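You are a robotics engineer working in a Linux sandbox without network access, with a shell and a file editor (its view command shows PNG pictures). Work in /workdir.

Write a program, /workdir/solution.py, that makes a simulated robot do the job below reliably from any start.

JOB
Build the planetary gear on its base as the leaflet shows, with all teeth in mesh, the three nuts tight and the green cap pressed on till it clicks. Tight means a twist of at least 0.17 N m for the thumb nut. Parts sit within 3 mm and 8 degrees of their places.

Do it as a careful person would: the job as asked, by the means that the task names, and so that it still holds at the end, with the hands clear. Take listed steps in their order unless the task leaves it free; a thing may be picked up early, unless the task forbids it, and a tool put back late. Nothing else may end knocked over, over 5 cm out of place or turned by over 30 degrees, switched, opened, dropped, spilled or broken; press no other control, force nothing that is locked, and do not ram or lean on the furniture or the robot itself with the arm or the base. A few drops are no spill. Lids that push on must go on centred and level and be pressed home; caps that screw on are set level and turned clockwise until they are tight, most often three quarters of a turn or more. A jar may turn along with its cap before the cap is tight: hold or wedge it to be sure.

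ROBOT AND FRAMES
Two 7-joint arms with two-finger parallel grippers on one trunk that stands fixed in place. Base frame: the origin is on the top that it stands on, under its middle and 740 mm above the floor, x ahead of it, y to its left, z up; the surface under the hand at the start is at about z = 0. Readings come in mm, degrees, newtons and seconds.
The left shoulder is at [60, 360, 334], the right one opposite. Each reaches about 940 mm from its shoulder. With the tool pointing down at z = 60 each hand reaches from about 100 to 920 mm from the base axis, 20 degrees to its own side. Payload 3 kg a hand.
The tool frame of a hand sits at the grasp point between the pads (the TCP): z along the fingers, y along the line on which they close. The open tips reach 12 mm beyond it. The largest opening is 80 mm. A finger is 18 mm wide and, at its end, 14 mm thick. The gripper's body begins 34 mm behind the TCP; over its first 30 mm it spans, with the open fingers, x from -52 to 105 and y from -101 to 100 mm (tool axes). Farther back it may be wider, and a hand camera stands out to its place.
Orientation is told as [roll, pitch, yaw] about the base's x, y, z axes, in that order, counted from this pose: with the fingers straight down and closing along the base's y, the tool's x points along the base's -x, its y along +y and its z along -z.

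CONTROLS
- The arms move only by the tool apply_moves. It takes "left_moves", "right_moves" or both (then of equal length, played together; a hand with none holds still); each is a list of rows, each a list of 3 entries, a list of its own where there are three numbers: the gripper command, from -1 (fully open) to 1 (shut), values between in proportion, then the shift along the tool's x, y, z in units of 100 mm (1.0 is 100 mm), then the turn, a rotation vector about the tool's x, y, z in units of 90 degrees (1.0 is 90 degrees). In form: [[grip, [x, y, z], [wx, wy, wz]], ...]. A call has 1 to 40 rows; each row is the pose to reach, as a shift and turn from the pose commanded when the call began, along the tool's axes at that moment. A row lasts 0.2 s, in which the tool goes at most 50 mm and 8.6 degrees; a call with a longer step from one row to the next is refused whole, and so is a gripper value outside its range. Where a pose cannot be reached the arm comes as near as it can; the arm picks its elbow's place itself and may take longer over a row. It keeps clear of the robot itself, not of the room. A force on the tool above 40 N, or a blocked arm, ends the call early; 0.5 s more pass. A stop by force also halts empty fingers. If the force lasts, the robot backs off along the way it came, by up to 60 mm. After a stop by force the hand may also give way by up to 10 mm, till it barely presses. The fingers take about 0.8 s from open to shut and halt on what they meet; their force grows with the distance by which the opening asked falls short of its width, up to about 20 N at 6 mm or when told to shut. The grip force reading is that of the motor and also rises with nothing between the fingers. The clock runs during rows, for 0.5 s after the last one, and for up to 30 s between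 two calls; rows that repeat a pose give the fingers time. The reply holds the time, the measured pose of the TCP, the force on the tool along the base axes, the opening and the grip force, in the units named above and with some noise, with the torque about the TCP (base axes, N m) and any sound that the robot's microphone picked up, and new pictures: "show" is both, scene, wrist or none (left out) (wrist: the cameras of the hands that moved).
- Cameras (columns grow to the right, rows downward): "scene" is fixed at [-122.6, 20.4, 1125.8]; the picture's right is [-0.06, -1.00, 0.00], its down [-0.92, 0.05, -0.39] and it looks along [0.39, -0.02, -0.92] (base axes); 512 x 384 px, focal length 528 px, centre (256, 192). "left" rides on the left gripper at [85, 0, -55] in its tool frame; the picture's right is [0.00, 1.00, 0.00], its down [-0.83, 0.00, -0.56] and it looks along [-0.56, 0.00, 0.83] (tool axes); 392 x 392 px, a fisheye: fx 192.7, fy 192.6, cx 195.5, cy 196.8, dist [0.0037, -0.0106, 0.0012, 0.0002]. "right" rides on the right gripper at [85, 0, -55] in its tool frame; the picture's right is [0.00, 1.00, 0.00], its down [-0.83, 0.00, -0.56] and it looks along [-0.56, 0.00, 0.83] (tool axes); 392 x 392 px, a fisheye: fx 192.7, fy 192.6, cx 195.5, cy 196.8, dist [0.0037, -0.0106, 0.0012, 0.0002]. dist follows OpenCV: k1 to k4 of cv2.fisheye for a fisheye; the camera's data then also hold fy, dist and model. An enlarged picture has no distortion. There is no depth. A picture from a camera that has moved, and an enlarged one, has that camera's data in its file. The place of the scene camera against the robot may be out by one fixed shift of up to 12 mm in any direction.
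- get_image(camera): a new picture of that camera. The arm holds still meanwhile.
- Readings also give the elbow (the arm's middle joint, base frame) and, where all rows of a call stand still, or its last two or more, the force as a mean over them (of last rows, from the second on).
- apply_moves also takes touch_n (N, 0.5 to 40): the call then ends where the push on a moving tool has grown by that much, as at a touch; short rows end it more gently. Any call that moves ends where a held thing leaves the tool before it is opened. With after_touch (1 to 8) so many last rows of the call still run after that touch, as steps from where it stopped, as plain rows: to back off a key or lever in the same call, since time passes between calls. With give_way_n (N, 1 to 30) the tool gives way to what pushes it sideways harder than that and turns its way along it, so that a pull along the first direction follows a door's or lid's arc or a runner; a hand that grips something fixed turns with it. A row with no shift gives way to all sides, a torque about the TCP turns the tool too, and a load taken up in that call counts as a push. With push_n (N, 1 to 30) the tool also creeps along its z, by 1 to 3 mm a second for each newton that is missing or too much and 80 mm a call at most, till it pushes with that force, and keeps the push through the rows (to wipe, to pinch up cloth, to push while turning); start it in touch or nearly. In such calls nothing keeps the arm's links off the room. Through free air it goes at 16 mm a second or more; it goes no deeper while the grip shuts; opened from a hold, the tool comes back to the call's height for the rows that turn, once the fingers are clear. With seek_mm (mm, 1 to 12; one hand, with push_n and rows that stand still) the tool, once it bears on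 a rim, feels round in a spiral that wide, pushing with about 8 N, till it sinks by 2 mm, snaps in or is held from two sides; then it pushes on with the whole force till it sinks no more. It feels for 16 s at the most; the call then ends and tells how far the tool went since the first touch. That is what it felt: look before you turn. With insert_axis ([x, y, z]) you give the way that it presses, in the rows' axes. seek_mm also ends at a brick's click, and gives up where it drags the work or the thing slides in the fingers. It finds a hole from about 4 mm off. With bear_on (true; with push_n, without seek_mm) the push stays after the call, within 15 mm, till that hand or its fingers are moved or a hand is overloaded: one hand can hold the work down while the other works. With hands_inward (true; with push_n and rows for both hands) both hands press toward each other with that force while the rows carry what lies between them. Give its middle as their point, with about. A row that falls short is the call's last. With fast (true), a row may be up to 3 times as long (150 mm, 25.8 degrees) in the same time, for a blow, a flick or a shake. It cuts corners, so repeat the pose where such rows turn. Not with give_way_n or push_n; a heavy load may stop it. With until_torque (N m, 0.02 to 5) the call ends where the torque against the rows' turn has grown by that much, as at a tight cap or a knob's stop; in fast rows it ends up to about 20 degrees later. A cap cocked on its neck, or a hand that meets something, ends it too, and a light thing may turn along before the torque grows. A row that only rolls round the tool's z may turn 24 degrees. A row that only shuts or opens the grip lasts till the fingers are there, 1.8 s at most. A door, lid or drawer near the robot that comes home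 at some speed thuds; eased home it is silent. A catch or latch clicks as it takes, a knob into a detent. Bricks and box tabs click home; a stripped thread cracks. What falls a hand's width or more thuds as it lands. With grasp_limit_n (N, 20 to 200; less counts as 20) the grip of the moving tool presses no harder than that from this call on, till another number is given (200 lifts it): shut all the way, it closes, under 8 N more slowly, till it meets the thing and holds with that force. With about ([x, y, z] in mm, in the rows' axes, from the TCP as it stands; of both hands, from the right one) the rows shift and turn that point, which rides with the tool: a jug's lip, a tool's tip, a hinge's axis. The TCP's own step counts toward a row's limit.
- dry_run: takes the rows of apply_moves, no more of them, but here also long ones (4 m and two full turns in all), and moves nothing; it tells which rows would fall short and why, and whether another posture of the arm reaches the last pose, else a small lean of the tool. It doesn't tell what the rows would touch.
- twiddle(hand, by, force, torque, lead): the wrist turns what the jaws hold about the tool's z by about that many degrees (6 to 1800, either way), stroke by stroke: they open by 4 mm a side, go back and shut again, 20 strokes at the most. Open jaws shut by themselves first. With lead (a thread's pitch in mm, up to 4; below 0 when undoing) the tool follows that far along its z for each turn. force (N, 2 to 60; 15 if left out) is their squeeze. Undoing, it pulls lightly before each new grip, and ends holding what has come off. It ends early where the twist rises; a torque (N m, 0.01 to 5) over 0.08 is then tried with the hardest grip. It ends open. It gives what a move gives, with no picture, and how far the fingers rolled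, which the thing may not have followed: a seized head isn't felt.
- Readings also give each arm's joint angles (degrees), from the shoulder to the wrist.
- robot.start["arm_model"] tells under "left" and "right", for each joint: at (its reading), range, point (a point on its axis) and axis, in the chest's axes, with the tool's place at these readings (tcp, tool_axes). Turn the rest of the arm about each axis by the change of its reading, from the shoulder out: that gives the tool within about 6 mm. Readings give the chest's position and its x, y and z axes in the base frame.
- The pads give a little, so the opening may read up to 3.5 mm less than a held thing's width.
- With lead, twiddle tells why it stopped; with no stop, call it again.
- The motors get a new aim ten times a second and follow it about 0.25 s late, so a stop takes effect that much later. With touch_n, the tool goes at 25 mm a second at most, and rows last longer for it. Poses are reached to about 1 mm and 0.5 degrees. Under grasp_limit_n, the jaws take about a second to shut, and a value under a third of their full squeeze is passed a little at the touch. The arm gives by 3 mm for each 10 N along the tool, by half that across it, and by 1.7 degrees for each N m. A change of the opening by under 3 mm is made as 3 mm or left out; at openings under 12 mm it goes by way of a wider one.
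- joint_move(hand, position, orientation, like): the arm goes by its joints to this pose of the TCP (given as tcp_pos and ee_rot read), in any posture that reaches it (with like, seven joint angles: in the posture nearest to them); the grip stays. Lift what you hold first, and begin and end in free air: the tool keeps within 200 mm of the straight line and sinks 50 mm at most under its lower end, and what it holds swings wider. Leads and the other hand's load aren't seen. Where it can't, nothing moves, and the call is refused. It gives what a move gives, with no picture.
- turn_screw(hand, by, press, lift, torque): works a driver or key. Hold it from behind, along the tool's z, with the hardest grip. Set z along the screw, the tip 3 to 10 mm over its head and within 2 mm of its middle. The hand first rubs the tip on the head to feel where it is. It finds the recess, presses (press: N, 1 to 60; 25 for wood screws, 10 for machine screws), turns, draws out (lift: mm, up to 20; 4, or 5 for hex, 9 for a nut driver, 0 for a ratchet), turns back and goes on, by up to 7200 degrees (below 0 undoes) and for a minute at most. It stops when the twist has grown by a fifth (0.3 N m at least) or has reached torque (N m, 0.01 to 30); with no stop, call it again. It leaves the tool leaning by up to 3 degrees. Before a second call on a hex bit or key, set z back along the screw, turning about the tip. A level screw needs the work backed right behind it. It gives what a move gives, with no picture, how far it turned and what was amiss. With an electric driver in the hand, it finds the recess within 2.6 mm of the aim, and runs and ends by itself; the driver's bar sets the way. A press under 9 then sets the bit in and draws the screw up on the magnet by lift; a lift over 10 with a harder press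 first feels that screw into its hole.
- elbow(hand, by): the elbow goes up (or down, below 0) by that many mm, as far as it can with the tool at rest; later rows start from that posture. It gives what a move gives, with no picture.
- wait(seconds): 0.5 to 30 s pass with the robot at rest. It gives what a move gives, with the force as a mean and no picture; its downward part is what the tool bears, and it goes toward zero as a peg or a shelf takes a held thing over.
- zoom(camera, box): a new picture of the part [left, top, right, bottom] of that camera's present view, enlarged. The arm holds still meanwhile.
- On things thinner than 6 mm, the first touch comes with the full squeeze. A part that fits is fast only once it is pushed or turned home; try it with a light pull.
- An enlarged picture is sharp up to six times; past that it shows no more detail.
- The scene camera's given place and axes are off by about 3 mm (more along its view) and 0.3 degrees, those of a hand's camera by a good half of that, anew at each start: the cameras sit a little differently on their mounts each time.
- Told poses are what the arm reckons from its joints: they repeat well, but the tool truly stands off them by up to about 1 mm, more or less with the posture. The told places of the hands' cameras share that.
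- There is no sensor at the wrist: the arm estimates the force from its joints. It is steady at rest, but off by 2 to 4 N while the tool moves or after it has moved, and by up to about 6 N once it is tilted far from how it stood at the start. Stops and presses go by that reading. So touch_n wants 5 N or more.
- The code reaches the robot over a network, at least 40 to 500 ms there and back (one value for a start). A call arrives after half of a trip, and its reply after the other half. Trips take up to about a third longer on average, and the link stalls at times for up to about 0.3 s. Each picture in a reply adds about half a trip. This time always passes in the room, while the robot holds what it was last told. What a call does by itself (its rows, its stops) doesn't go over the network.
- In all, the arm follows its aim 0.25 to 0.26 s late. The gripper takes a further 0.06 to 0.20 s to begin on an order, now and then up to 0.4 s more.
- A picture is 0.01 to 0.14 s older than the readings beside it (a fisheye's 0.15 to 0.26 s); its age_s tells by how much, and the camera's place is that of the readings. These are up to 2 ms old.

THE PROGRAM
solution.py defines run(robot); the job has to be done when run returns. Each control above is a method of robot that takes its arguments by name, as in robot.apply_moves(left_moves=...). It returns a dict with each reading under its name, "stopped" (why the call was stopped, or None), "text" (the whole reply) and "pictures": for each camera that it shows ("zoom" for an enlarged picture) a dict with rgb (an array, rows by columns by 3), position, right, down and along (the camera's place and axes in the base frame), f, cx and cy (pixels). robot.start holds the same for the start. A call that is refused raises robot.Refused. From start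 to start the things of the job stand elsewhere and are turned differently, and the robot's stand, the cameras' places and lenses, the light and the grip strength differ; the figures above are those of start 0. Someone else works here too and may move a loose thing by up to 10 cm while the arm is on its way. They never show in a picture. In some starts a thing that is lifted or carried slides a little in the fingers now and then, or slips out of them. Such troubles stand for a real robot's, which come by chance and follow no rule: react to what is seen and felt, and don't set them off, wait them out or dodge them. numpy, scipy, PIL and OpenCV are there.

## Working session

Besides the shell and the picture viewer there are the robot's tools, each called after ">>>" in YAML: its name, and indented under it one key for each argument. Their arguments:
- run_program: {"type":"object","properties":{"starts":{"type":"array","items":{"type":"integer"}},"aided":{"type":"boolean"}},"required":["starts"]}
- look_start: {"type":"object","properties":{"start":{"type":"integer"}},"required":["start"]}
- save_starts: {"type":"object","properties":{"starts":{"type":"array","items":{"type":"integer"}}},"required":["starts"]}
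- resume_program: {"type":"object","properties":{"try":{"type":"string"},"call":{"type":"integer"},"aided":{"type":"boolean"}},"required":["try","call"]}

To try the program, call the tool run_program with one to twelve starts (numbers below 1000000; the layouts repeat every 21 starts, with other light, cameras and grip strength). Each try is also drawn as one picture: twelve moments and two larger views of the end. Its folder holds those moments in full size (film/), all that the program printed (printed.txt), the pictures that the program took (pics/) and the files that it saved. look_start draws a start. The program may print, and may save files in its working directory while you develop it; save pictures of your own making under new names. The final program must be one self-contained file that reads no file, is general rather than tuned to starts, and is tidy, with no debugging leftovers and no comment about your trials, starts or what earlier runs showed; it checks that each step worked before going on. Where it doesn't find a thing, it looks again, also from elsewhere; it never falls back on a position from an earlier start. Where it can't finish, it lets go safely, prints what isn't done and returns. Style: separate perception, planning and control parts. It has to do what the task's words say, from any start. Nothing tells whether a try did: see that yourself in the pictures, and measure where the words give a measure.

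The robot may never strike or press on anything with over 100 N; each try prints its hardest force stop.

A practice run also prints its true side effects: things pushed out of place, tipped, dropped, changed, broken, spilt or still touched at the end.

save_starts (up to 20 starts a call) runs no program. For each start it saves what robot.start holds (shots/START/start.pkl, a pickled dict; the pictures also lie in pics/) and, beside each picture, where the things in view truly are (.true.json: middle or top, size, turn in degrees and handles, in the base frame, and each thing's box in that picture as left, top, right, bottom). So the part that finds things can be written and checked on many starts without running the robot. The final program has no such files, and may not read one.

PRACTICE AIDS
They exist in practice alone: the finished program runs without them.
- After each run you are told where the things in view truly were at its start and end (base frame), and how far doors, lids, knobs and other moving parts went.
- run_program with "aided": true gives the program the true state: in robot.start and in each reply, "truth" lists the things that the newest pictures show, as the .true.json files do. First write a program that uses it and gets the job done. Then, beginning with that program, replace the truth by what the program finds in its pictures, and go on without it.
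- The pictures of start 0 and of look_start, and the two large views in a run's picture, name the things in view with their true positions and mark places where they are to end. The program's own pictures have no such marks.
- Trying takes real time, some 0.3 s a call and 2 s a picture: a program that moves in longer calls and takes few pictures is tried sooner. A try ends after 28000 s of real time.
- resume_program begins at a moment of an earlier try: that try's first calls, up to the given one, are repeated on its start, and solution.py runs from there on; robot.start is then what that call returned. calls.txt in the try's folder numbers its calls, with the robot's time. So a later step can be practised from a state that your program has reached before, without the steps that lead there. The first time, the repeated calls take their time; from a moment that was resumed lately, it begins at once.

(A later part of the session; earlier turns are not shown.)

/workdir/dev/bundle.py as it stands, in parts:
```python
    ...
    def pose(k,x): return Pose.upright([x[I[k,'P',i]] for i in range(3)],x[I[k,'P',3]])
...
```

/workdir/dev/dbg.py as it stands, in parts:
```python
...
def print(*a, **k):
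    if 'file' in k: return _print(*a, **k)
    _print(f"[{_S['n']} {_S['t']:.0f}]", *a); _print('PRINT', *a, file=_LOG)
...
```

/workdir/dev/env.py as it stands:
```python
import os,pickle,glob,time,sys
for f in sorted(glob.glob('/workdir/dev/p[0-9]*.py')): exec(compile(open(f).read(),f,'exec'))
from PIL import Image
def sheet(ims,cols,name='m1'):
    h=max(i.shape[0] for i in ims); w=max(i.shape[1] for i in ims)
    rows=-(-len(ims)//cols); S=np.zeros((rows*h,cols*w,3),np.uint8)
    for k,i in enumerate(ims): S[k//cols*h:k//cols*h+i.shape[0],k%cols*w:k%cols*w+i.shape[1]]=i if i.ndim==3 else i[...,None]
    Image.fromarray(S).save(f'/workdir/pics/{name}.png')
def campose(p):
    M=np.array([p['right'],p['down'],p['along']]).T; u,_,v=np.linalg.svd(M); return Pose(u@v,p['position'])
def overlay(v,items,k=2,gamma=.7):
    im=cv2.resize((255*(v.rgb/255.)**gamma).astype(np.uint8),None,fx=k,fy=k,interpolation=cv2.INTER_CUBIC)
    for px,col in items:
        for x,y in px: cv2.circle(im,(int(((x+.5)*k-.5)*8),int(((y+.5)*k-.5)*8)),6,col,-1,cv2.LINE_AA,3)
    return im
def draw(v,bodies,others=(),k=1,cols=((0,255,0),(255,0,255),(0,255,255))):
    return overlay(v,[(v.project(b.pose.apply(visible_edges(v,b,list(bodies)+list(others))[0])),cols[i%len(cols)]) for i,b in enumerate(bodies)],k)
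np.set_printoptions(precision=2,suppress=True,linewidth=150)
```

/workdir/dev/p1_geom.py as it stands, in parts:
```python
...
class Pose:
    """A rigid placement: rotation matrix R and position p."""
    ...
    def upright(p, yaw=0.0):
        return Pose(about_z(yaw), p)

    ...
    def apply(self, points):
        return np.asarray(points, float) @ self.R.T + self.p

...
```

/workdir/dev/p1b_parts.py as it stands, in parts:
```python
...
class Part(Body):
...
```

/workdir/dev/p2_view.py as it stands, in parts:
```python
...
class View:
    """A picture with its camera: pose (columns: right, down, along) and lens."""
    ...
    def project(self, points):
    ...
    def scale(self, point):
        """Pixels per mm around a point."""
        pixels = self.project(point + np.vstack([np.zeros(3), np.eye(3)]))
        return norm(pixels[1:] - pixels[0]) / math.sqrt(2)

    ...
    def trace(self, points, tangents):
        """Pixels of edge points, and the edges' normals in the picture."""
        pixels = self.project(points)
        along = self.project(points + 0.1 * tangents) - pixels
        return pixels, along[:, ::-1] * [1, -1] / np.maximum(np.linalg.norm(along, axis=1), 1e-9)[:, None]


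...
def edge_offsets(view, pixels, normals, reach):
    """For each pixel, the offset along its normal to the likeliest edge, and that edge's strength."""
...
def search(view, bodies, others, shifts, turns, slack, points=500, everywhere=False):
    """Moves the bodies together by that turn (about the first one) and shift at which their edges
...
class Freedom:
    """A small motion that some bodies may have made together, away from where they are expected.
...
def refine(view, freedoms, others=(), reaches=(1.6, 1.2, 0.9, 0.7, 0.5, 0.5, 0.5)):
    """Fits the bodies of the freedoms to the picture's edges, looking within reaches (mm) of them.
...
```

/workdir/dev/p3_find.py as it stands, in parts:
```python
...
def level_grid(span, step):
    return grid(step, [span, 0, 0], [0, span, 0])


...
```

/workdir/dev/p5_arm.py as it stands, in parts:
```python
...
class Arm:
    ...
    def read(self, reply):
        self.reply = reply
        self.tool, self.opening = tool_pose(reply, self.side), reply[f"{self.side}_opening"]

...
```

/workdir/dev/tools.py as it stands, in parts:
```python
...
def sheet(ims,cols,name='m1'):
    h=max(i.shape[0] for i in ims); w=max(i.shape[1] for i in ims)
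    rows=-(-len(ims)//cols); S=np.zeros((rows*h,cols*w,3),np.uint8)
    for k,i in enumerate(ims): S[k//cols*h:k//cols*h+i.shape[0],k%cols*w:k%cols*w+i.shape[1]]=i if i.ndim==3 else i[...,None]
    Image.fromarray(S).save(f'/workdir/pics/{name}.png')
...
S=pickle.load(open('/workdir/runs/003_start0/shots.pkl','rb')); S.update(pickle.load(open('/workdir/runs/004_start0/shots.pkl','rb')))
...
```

View /workdir/pics/m1.png

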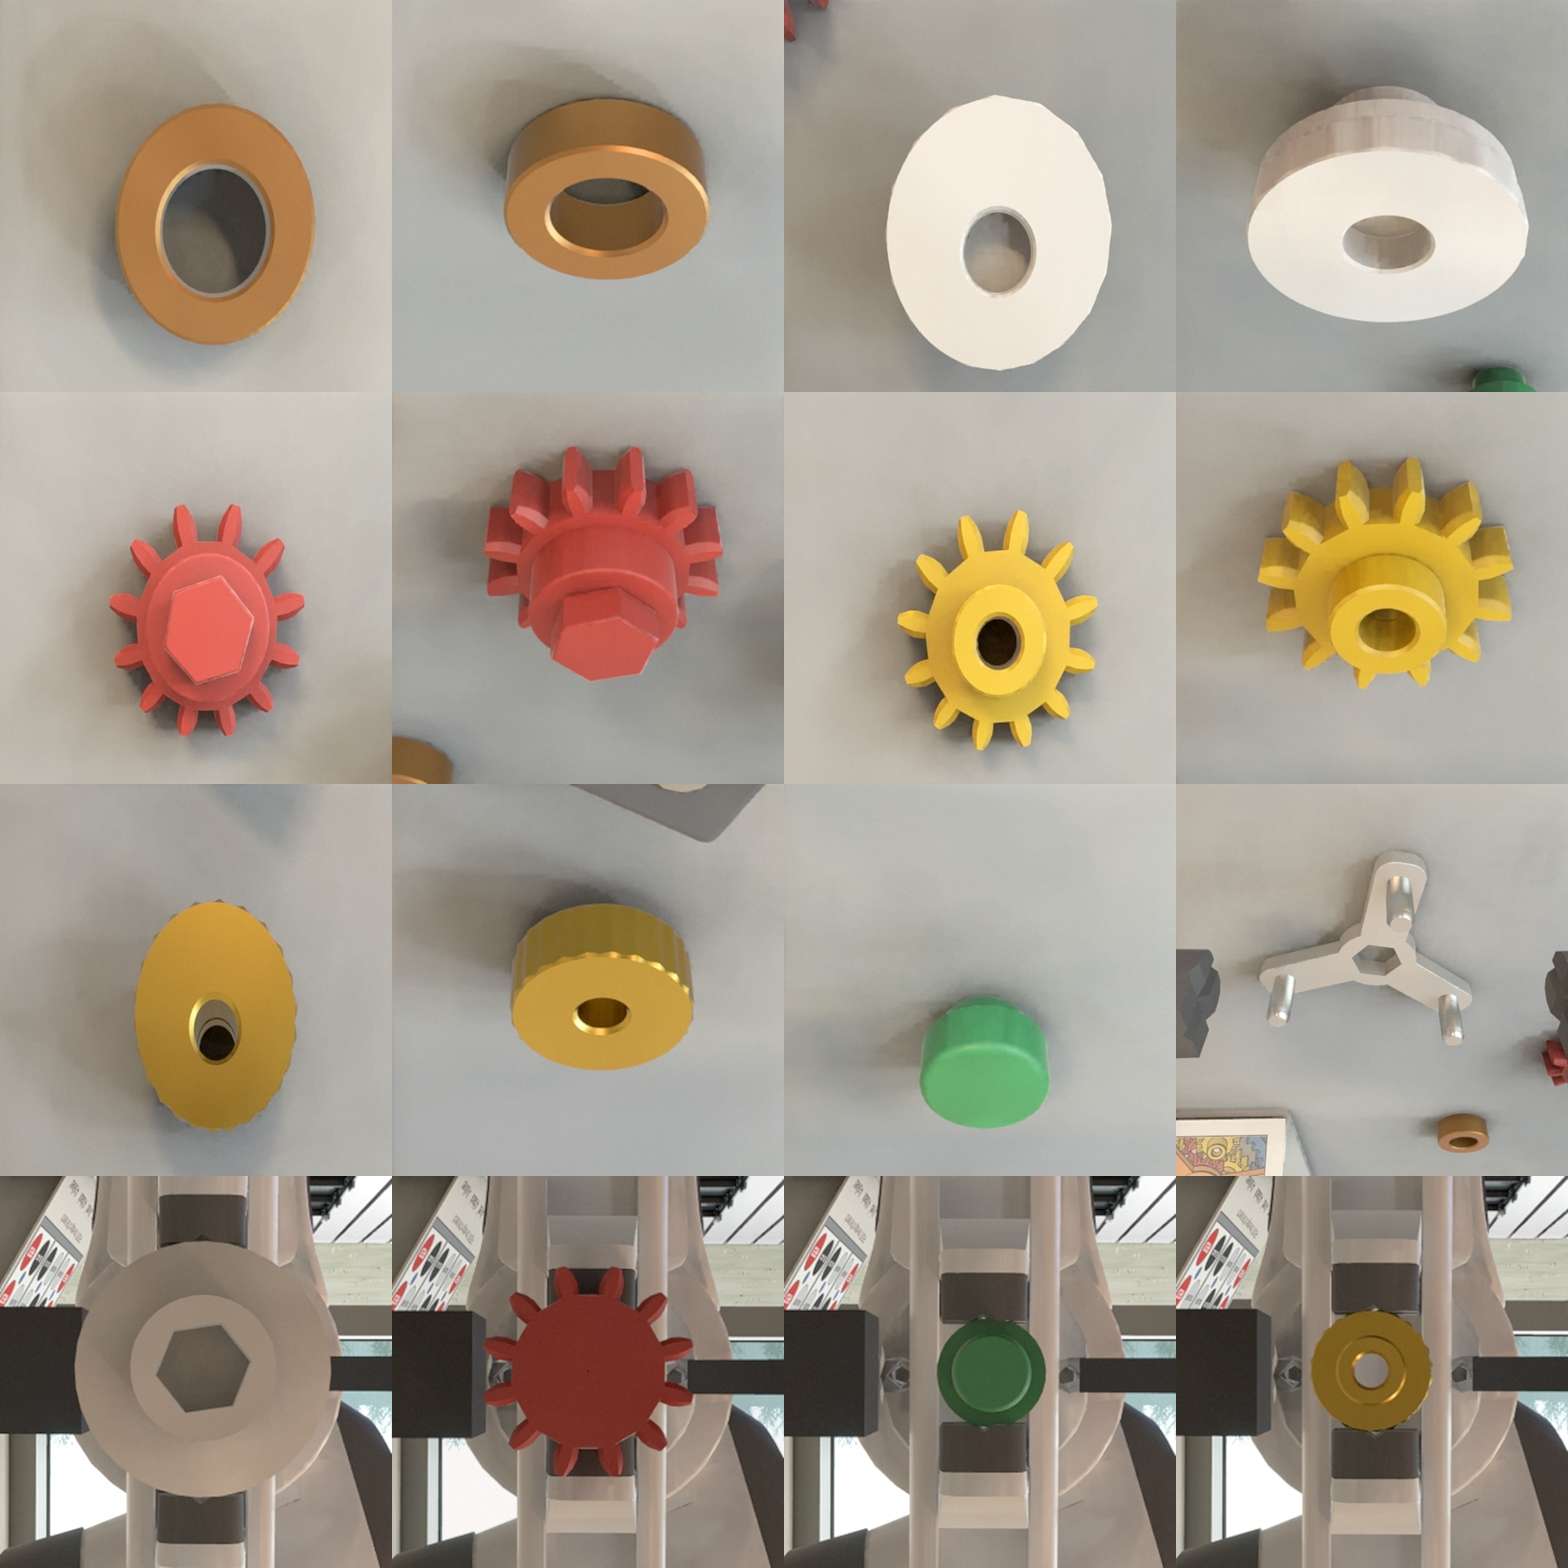

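```bash
cd /workdir/dev; cat > v6.py <<'E'
from tools import *
def en(n,box,lo,hi,k):
    im=S[n]['rgb'][box[1]:box[3],box[0]:box[2]].astype(float)
    im=cv2.resize(im,None,fx=k,fy=k,interpolation=cv2.INTER_CUBIC)
    a,b=np.percentile(im,lo),np.percentile(im,hi)
    return np.clip((im-a)/(b-a)*255,0,255).astype(np.uint8)
sheet([en('wheel_top',(150,190,280,320),1,99,6),en('wheel_under',(145,125,275,255),1,99,6),en('wheel_obl',(60,70,370,380),1,99,2.5),en('wheel_held',(60,70,370,380),1,99,2.5)],2)
for n in ('wheel_top','wheel_obl'): print(S[n]['position'])
E
python3 v6.py
```

```text
[466.7 369.1 139. ]
[366.6 310.5 109.3]
```

View /workdir/pics/m1.png

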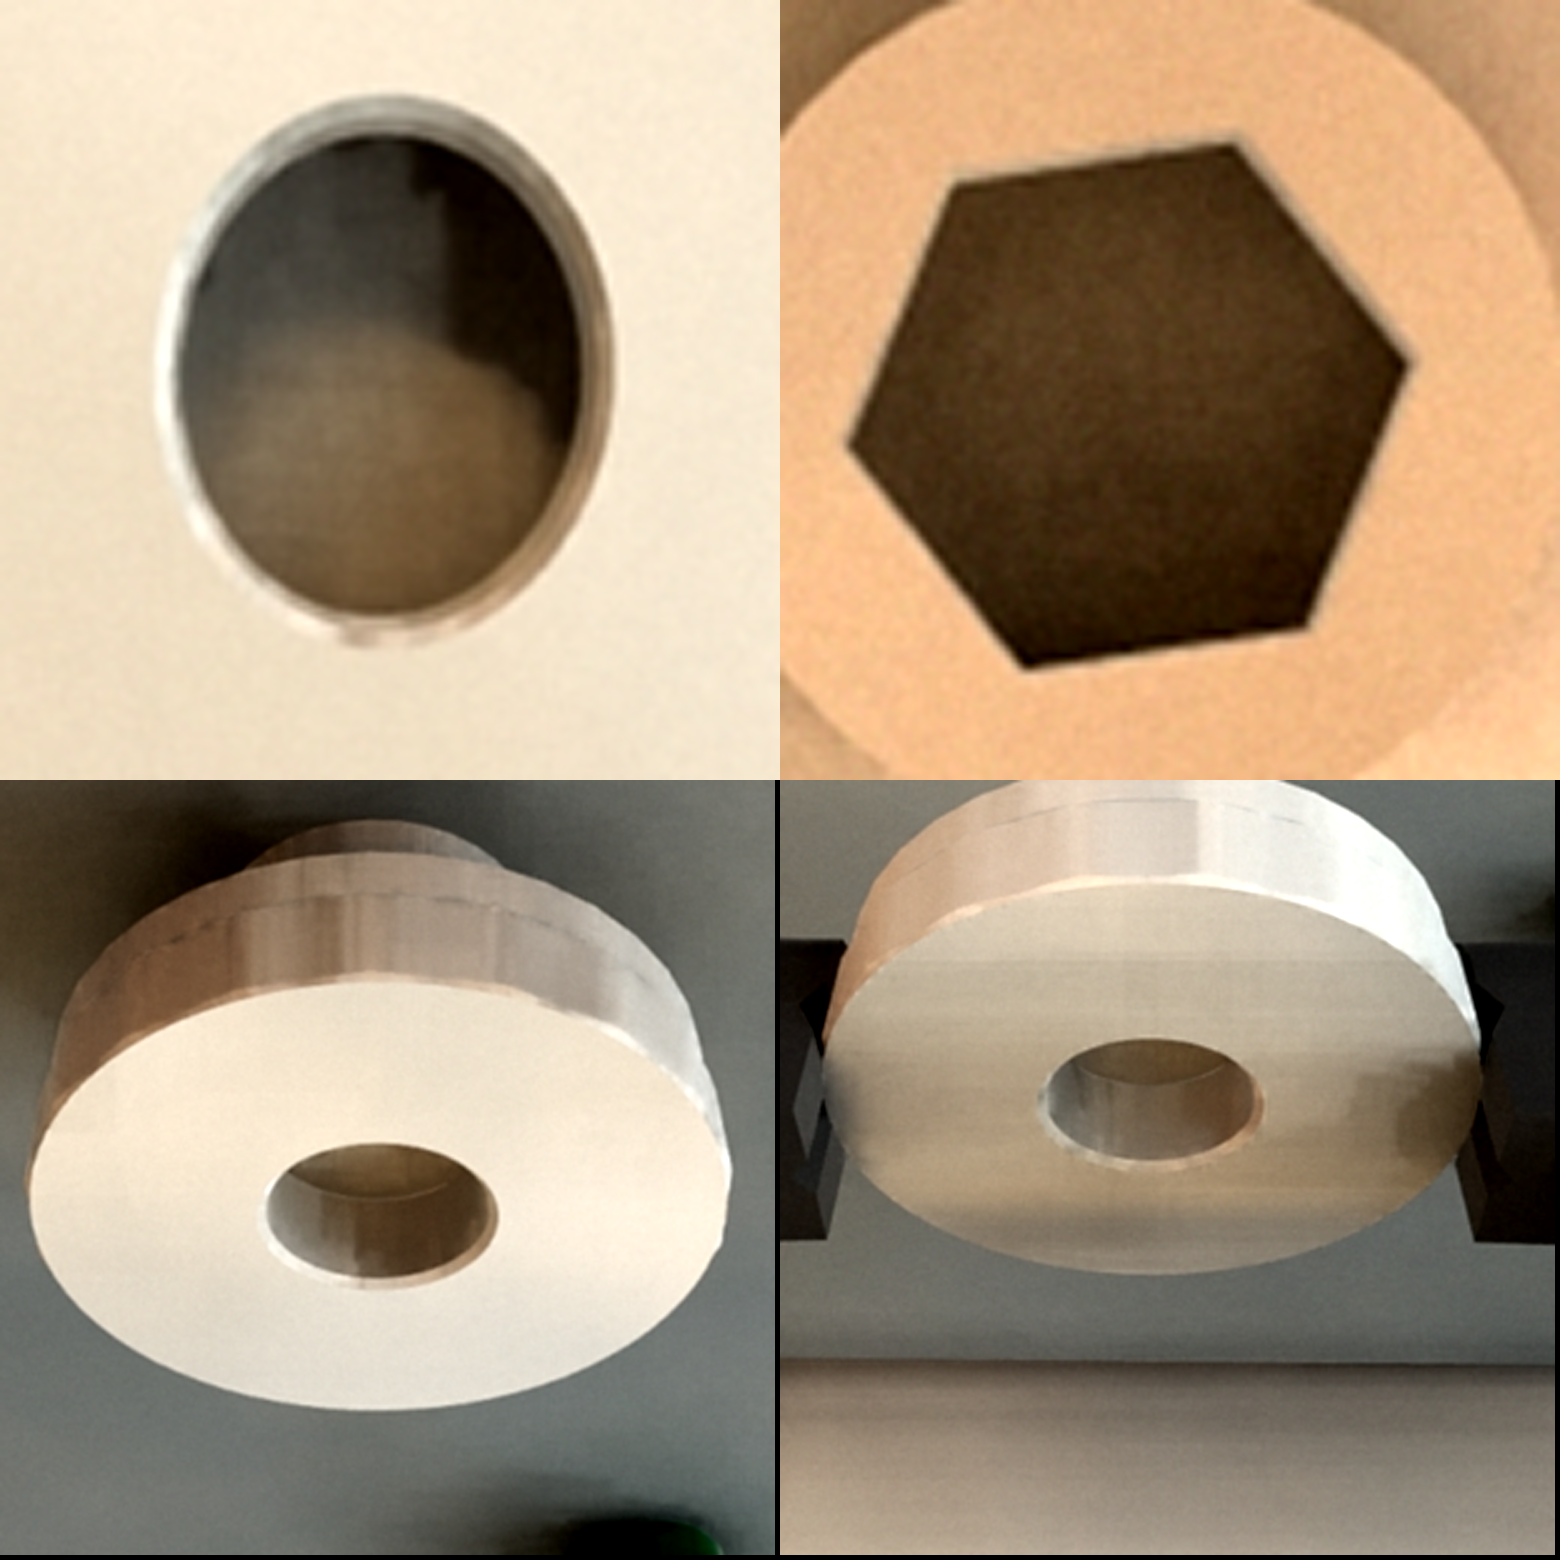

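```bash
cd /workdir/dev; cat e5.py; cat > v7.py <<'E'
exec(open('env.py').read())
from tools import S
def profile(n,c,z,r0,R=np.eye(3),reach=1.2):
    v=View(S[n],campose(S[n])); a=np.radians(np.arange(0,360,1.))
    c=np.array([*c,z]) if len(c)==2 else np.array(c)
    for it in range(4):
        P=c+np.c_[np.cos(a),np.sin(a),0*a]@R.T*r0; T=np.c_[-np.sin(a),np.cos(a),0*a]@R.T
        u,nr=v.trace(P,T); g=((v.project(P+.1*np.c_[np.cos(a),np.sin(a),0*a]@R.T)-u)*nr).sum(1)*10
        off,st=edge_offsets(v,u,nr,reach*v.scale(c)); d=off/g
        A=np.c_[np.cos(a),np.sin(a),1+0*a]; x=np.linalg.lstsq(A,d,rcond=None)[0]; c=c+R@[x[0],x[1],0]; r0+=x[2]
    sp=np.fft.rfft(d)/180
    print(n,c,r0,[(k,round(abs(sp[k]),3),round(-np.degrees(np.angle(sp[k]))/k,1)) for k in np.argsort(-abs(sp))[:7] if k])
    return d
d=profile('wheel_top',(466.5,369),28,25.9)
print(d.round(1).tolist())
d=profile('nut_top',(427,85.3),13,12.1)
E
python3 v7.py
```

```text
import time
def lean(yaw,l): return Rot.from_euler('z',yaw,degrees=True).as_matrix()@down(0,l)
def short(t):
    for a,b in ((' hand would fall short',''),('another posture of the arm reaches the last pose','OTHER'),('no clear posture reaches the last pose from here','NONE'),('the arm would meet ',''),('(1 is at the shoulder)',''),('it does with the tool turned by',''),('degrees about the base axes',''),('every row is in reach','ok'),('short by ',''),(' degrees','')): t=t.replace(a,b)
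    return t
def run(robot):
    L,R=Arm(robot,'left'),Arm(robot,'right')
    shots={}
    R.goto([430,-300,330],lean(0,20)); r=L.goto([430,300,330],lean(0,20)); print(r['left_joint angles'])
    shots['survey_left']=robot.get_image(camera='left')['pictures']['left']
    def dry(A,poses):
        rows=[[-1,[float(v) for v in A.R.T@(np.array(p)-A.p)/100],[float(v) for v in Rot.from_matrix(A.R.T@R).as_rotvec(degrees=True)/90]] for p,R in poses]
        return short(robot.dry_run(**{A.side+'_moves':rows})['text'])
    R.goto([430,-360,150],lean(0,0))
    for ang in (0,45):
      u=np.array([np.cos(np.radians(ang)),np.sin(np.radians(ang)),0]); o=np.array([60,-360,0.])
      for d,ls in ((115,(40,50,60)),(140,(30,40,50)),(180,(20,30,40)),(230,(0,15,30)),(260,(0,)),(280,(0,))):
        for l in ls:
            Rr=lean(ang,l); P=o+u*d+[0,0,18]
            print(ang,d,l,dry(R,[(o+u*360+[0,0,120],Rr),(P-Rr[:,2]*70,Rr),(P,Rr),(P+[0,0,35],Rr),(o+u*330+[0,0,53],Rr),(o+u*330+[0,0,18],Rr)]))
    for d in (250,270,285,300):
        for yaw in (0,60,-60,120,-120):
            P=o+[d,0,25]; Rr=lean(yaw,0)
            print('vert',d,yaw,dry(R,[(o+[360,0,120],Rr),(P+[0,0,90],Rr),(P,Rr),(P+[0,0,90],Rr)]))
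    R.goto([450,-200,100],lean(0,0))
    for P in ([400,-200,100],[400,-200,60],[400,-220,60],[400,-220,70]):
        P=np.array(P,float); R.goto(P); print('goto',(R.mp-P).round(2),R.r['right_ee_rot'])
        r=robot.wait(seconds=.5); R.take(r); print(' wait',(R.mp-P).round(2),R.r['right_ee_rot'])
        for k in range(3):
            R.goto(R.p+P-R.mp,down(0)@R.mR.T@R.R); print('  fix',(R.mp-P).round(2),R.r['right_ee_rot'],R.r['time'])
    R.goto([380,-220,40],grip=1.); 
    r=R.goto([380,-220,5],step=5,touch_n=5); print(r['stopped'],R.mp,r['right_ft_force'],r['time'],r['right_opening'])
    r=R.goto(R.p); print(R.mp,r['right_ft_force'],r['time'])
    for k in range(6):
        r=R.goto(R.p+[0,0,.5]); print(R.p,R.mp,r['right_ft_force'],r['time'])
    R.goto([400,-220,80])
    for g in (-.5,0,.5,.6,-1): r=R.goto(R.p,grip=g); print(g,r['right_opening'],r['time'])
    pickle.dump(shots,open('shots.pkl','wb'))
wheel_top [466.13 369.53  28.  ] 25.990755335730416 [(np.int64(3), np.float64(0.424), np.float64(40.8)), (np.int64(5), np.float64(0.273), np.float64(27.0)), (np.int64(1), np.float64(0.23), np.float64(134.2)), (np.int64(4), np.float64(0.224), np.float64(-42.5)), (np.int64(6), np.float64(0.174), np.float64(-19.6)), (np.int64(2), np.float64(0.143), np.float64(70.8)), (np.int64(9), np.float64(0.12), np.float64(8.7))]
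[-0.8, -0.8, -0.7, -0.7, -0.6, -0.6, -0.6, -0.5, -0.5, -0.4, -0.4, -0.3, -0.3, -0.2, -0.2, -0.1, -0.0, 0.0, 0.1, 0.2, 0.2, 0.2, 0.2, 0.2, 0.2, 0.3, 0.3, 0.4, 0.4, 0.4, 0.5, 0.5, 0.6, 0.7, 0.7, 0.8, 1.0, 1.1, 1.1, 1.0, 1.0, 1.0, 1.0, 1.0, 1.1, 1.1, 1.1, 1.2, 1.2, 1.2, 1.3, 1.4, 1.5, 1.6, -0.1, -0.0, 0.1, 0.0, -0.6, -0.5, 0.0, 0.1, 0.6, 0.1, -0.2, -0.1, 0.1, -1.0, -0.8, -0.3, 0.2, 0.1, 0.8, 0.7, -0.9, -0.2, -0.0, 0.1, -0.5, -0.3, 0.5, 0.5, -0.6, 0.0, -0.4, -0.3, 0.3, 0.1, 0.2, 0.2, 0.1, 1.1, -0.3, -0.5, -0.1, -0.0, 0.9, -0.4, -0.2, -0.1, 0.2, -0.5, -0.2, 0.3, 0.9, -0.5, 0.5, 0.2, 0.0, -0.2, -0.1, 0.0, -0.3, 0.4, 0.2, -0.2, -0.8, 0.1, -0.1, 0.3, 0.2, 0.2, -0.1, -0.2, -0.3, -0.3, -0.2, -0.1, -0.6, -0.1, 0.6, 0.6, -0.0, -0.4, 1.3, 0.0, 0.1, 1.0, 0.1, -0.1, 0.1, -0.0, 0.3, 0.8, -0.2, 1.1, 0.2, 0.5, 0.4, 0.1, 1.1, 1.0, 0.1, -0.0, -0.5, -0.2, 1.1, 1.1, 1.0, 1.0, 1.0, 0.9, 0.9, 1.0, 1.0, 1.0, 1.0, 1.0, 1.0, 0.9, 0.8, 0.7, 0.6, 0.5, 0.4, 0.4, 0.3, 0.2, 0.2, 0.1, 0.1, 0.1, 0.1, 0.1, 0.1, 0.1, 0.2, 0.2, 0.1, -0.0, -0.1, -0.2, -0.3, -0.4, -0.5, -0.5, -0.6, -0.6, -0.7, -0.7, -0.7, -0.7, -0.7, -0.7, -0.7, -0.7, -0.7, -0.7, -0.7, -0.8, 0.1, 0.0, 0.2, -0.0, -0.1, -0.2, 0.5, 0.1, 0.2, -0.4, -0.5, 0.3, -0.0, 0.6, 0.1, -0.1, -0.5, 0.2, 0.2, 0.5, 0.5, 0.1, -0.1, 0.1, 0.1, -0.2, 0.3, 0.4, 0.3, 0.2, 0.2, 0.3, -0.1, -0.1, 0.7, 0.4, 0.3, 0.3, 0.4, 0.3, -0.6, -0.2, 0.1, -0.6, 0.2, -0.3, 0.6, -0.3, -0.3, 0.1, 0.1, 0.2, -0.0, -0.0, 0.1, -0.0, -0.2, -0.2, 0.7, 0.5, -0.8, 0.5, 0.4, -0.2, -0.1, -0.3, -0.4, 0.5, -0.1, 0.5, 0.9, -0.5, -0.7, 0.3, 0.3, 0.2, 0.1, 0.5, -0.1, 0.5, -0.2, 0.9, 0.4, -0.6, -0.8, 0.2, 0.0, 0.4, 0.1, 0.2, 0.4, 0.6, -0.3, -0.1, 0.3, 0.3, -0.4, -0.4, -0.1, -0.2, -0.2, -0.2, 0.4, -0.9, 0.6, -0.5, -0.3, -0.1, 0.1, 0.5, -0.9, -0.7, -0.7, -0.1, 0.1, 0.4, -0.9, 0.6, -0.0, -0.4, 0.2, -0.4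, 0.5, -0.1, -0.0, 0.0, 0.1, 0.1, 0.8, -1.6, -1.6, -1.5, -1.5, -1.4, -1.4, -1.4, -1.4, -1.3, -1.3, -1.3, -1.2, -1.2, -1.1, -1.1, -1.1, -1.0, -1.0, -0.9, -0.9, -0.8]
nut_top [425.62  86.2   13.  ] 12.39251635191704 [(np.int64(24), np.float64(0.133), np.float64(-5.5)), (np.int64(23), np.float64(0.054), np.float64(-7.6)), (np.int64(25), np.float64(0.046), np.float64(-3.9)), (np.int64(48), np.float64(0.018), np.float64(2.0)), (np.int64(26), np.float64(0.016), np.float64(6.7)), (np.int64(22), np.float64(0.015), np.float64(-1.1))]
```

```bash
cd /workdir/dev; cat > v7.py <<'E'
exec(open('env.py').read())
from tools import S
def profile(n,kind,c,z,r0,reach=.7,pose=None):
    v=View(S[n],campose(S[n])); a=np.radians(np.arange(0,360,1.))
    p=Part(kind,pose or Pose.upright([*c,0])); search(v,[p],[],level_grid(6,.5),[np.eye(3)],.3); refine(v,[Freedom([p],[3,3,3,.1,.1,0],p.pose)]); print(p.pose.p)
    c=p.pose.apply([0,0,z]); R=p.pose.R
    for it in range(4):
        P=c+np.c_[np.cos(a),np.sin(a),0*a]@R.T*r0; T=np.c_[-np.sin(a),np.cos(a),0*a]@R.T
        u,nr=v.trace(P,T); g=((v.project(P+.1*np.c_[np.cos(a),np.sin(a),0*a]@R.T)-u)*nr).sum(1)*10
        off,st=edge_offsets(v,u,nr,reach*v.scale(c)); d=off/g
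        A=np.c_[np.cos(a),np.sin(a),1+0*a]; x=np.linalg.lstsq(A,d,rcond=None)[0]; c=c+R@[x[0],x[1],0]; r0+=x[2]
    sp=np.fft.rfft(d)/180
    print(n,c,r0,[(int(k),round(float(abs(sp[k])),3),round(float(-np.degrees(np.angle(sp[k]))/k),1)) for k in np.argsort(-abs(sp))[:7] if k])
    return d
d=profile('wheel_top','wheel',(466.5,369),28,25.9)
print(d.round(1).tolist())
d=profile('wheel_obl','wheel',(466.5,369),28,25.9)
for n in ('wheel_held','wheel_under'): print(n,S[n]['position'],S[n]['along'],S[n]['right'],S[n].keys())
E
python3 v7.py; cat e4.py
```

```text
[465.8  371.85  -0.14]
wheel_top [465.79 371.85  27.86] 25.844055283492413 [(18, 0.106, -7.5), (17, 0.041, 5.4), (19, 0.037, 0.5), (36, 0.023, 1.6), (22, 0.016, -0.7), (4, 0.014, 25.4), (38, 0.011, 4.0)]
[-0.0, -0.0, -0.0, -0.0, -0.0, -0.0, -0.0, -0.0, -0.0, 0.0, 0.0, 0.0, 0.1, 0.1, 0.1, 0.1, 0.1, -0.0, -0.0, -0.1, -0.1, -0.1, -0.1, -0.1, -0.1, -0.1, -0.1, -0.0, -0.0, 0.0, 0.1, 0.2, 0.2, 0.2, 0.1, 0.0, -0.0, -0.0, -0.0, -0.0, -0.0, -0.0, -0.1, -0.1, -0.1, -0.1, -0.0, 0.0, 0.1, 0.1, 0.2, 0.2, 0.2, 0.2, 0.1, 0.1, 0.1, 0.0, -0.0, -0.1, -0.1, -0.1, -0.1, -0.1, -0.1, -0.1, -0.1, -0.0, 0.1, 0.1, 0.1, 0.1, 0.1, 0.0, -0.0, 0.0, -0.0, -0.0, -0.1, -0.0, -0.0, -0.1, -0.1, -0.1, -0.1, -0.1, -0.1, -0.1, 0.0, 0.1, 0.1, 0.2, 0.2, 0.2, 0.2, 0.1, 0.1, 0.1, 0.0, -0.0, -0.1, -0.1, -0.1, -0.1, -0.2, -0.1, -0.1, -0.0, 0.0, 0.1, 0.1, 0.2, 0.2, 0.2, 0.1, 0.1, 0.1, -0.0, -0.0, -0.0, -0.1, -0.1, -0.1, -0.2, -0.2, -0.1, -0.1, -0.1, -0.0, 0.1, 0.1, 0.1, 0.2, 0.2, 0.1, 0.1, 0.1, 0.0, -0.1, -0.1, -0.1, -0.1, -0.2, -0.2, -0.2, -0.2, -0.1, -0.0, 0.0, 0.0, 0.1, 0.1, 0.2, 0.2, 0.2, 0.1, 0.0, -0.0, -0.0, -0.1, -0.1, -0.2, -0.2, -0.2, -0.2, -0.2, -0.1, -0.1, 0.0, 0.0, 0.1, 0.1, 0.2, 0.2, 0.2, 0.1, 0.1, 0.0, -0.0, -0.1, -0.1, -0.1, -0.1, -0.1, -0.1,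 -0.1, -0.1, -0.1, 0.0, 0.0, 0.1, 0.2, 0.2, 0.2, 0.2, 0.1, 0.1, 0.0, -0.0, -0.1, -0.1, -0.1, -0.1, -0.1, -0.1, -0.1, -0.1, -0.0, 0.0, 0.1, 0.1, 0.2, 0.2, 0.2, 0.2, 0.1, 0.0, -0.0, -0.0, -0.1, -0.1, -0.1, -0.1, -0.1, -0.1, -0.1, -0.1, -0.1, -0.0, 0.0, 0.1, 0.2, 0.2, -0.0, 0.0, 0.0, -0.0, -0.0, -0.0, -0.1, -0.1, -0.1, -0.0, -0.0, -0.1, -0.1, -0.0, -0.0, 0.0, 0.0, 0.0, 0.0, 0.0, 0.1, 0.0, 0.0, -0.0, -0.0, -0.0, -0.0, -0.1, -0.1, -0.0, -0.0, -0.0, -0.0, -0.0, 0.0, -0.0, -0.0, 0.0, 0.1, 0.2, 0.1, 0.1, 0.0, 0.0, 0.0, 0.0, -0.0, -0.0, -0.0, -0.0, -0.0, -0.0, -0.0, 0.0, 0.0, 0.0, 0.0, 0.1, 0.1, 0.1, 0.1, 0.0, 0.0, -0.0, 0.0, 0.0, -0.0, -0.0, -0.0, -0.0, -0.0, -0.0, -0.0, 0.0, 0.0, 0.0, 0.0, 0.0, 0.0, 0.1, 0.1, 0.0, 0.0, -0.0, -0.0, -0.0, -0.0, -0.0, -0.0, -0.0, -0.0, -0.0, -0.0, -0.0, 0.0, -0.0, -0.0, -0.0, 0.0, 0.0, 0.0, -0.0, -0.0, -0.0, -0.0, -0.0, 0.0, -0.0, -0.0, -0.0, -0.0, -0.0, -0.0, -0.0, -0.0, -0.0, -0.0, -0.0, -0.0, -0.0, -0.0, -0.0, -0.0, -0.0, -0.1, -0.0, -0.0]
[465.81 371.34   0.33]
wheel_obl [465.51 371.29  28.33] 25.741377688054015 [(3, 0.104, 47.3), (2, 0.088, -33.3), (19, 0.062, 1.9), (20, 0.061, -7.2), (21, 0.056, 2.3), (22, 0.045, -5.3), (18, 0.043, -8.3)]
wheel_held [381.7 367.9 143.3] [ 0.56 -0.   -0.83] [-0.  1. -0.] dict_keys(['position', 'right', 'down', 'along', 'f', 'cx', 'cy', 'age_s', 'rgb', 'tcp'])
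wheel_under [ 379.4 -202.8  250.9] [-0.  1.  0.] [-1. -0. -0.] dict_keys(['position', 'right', 'down', 'along', 'f', 'cx', 'cy', 'age_s', 'rgb', 'tcp'])
import time
def run(robot):
    L,R=Arm(robot,'left'),Arm(robot,'right')
    shots={}
    t0=time.time()
    L.goto([310,270,330]); R.goto([310,-270,330])
    for A in (L,R):
        r=robot.get_image(camera=A.side); shots['survey_'+A.side]=r['pictures'][A.side]
        r=robot.zoom(camera=A.side,box=[80,170,312,370]); shots['fingers_'+A.side]=r['pictures']['zoom']
        r=robot.wait(seconds=.5); shots['tcp_'+A.side]=(r[A.side+'_tcp_pos'],r[A.side+'_ee_rot'])
    print(list(r))
    pickle.dump(shots,open('shots.pkl','wb'))
    print(time.time()-t0, t0%10000)
    if abs(robot.start['left_tcp_pos'][0]-572.8)>1: return
    def dry(A,poses):
        rows=[[-1,[float(v) for v in A.R.T@(np.array(p)-A.p)/100],[float(v) for v in Rot.from_matrix(A.R.T@R).as_rotvec(degrees=True)/90]] for p,R in poses]
        r=robot.dry_run(**{A.side+'_moves':rows}); return r
    for P in ([176,376],[208,276],[219,375],[266,252],[150,200],[170,500],[167,72]):
        for A in (L,R):
            for yaw in (0,90,-90):
                r=dry(A,[(P+[100],down(yaw)),(P+[24],down(yaw))])
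                print(A.side,P,yaw,r['text'][:420])
    print({k:v for k,v in r.items()})
    print(time.time()-t0)
```

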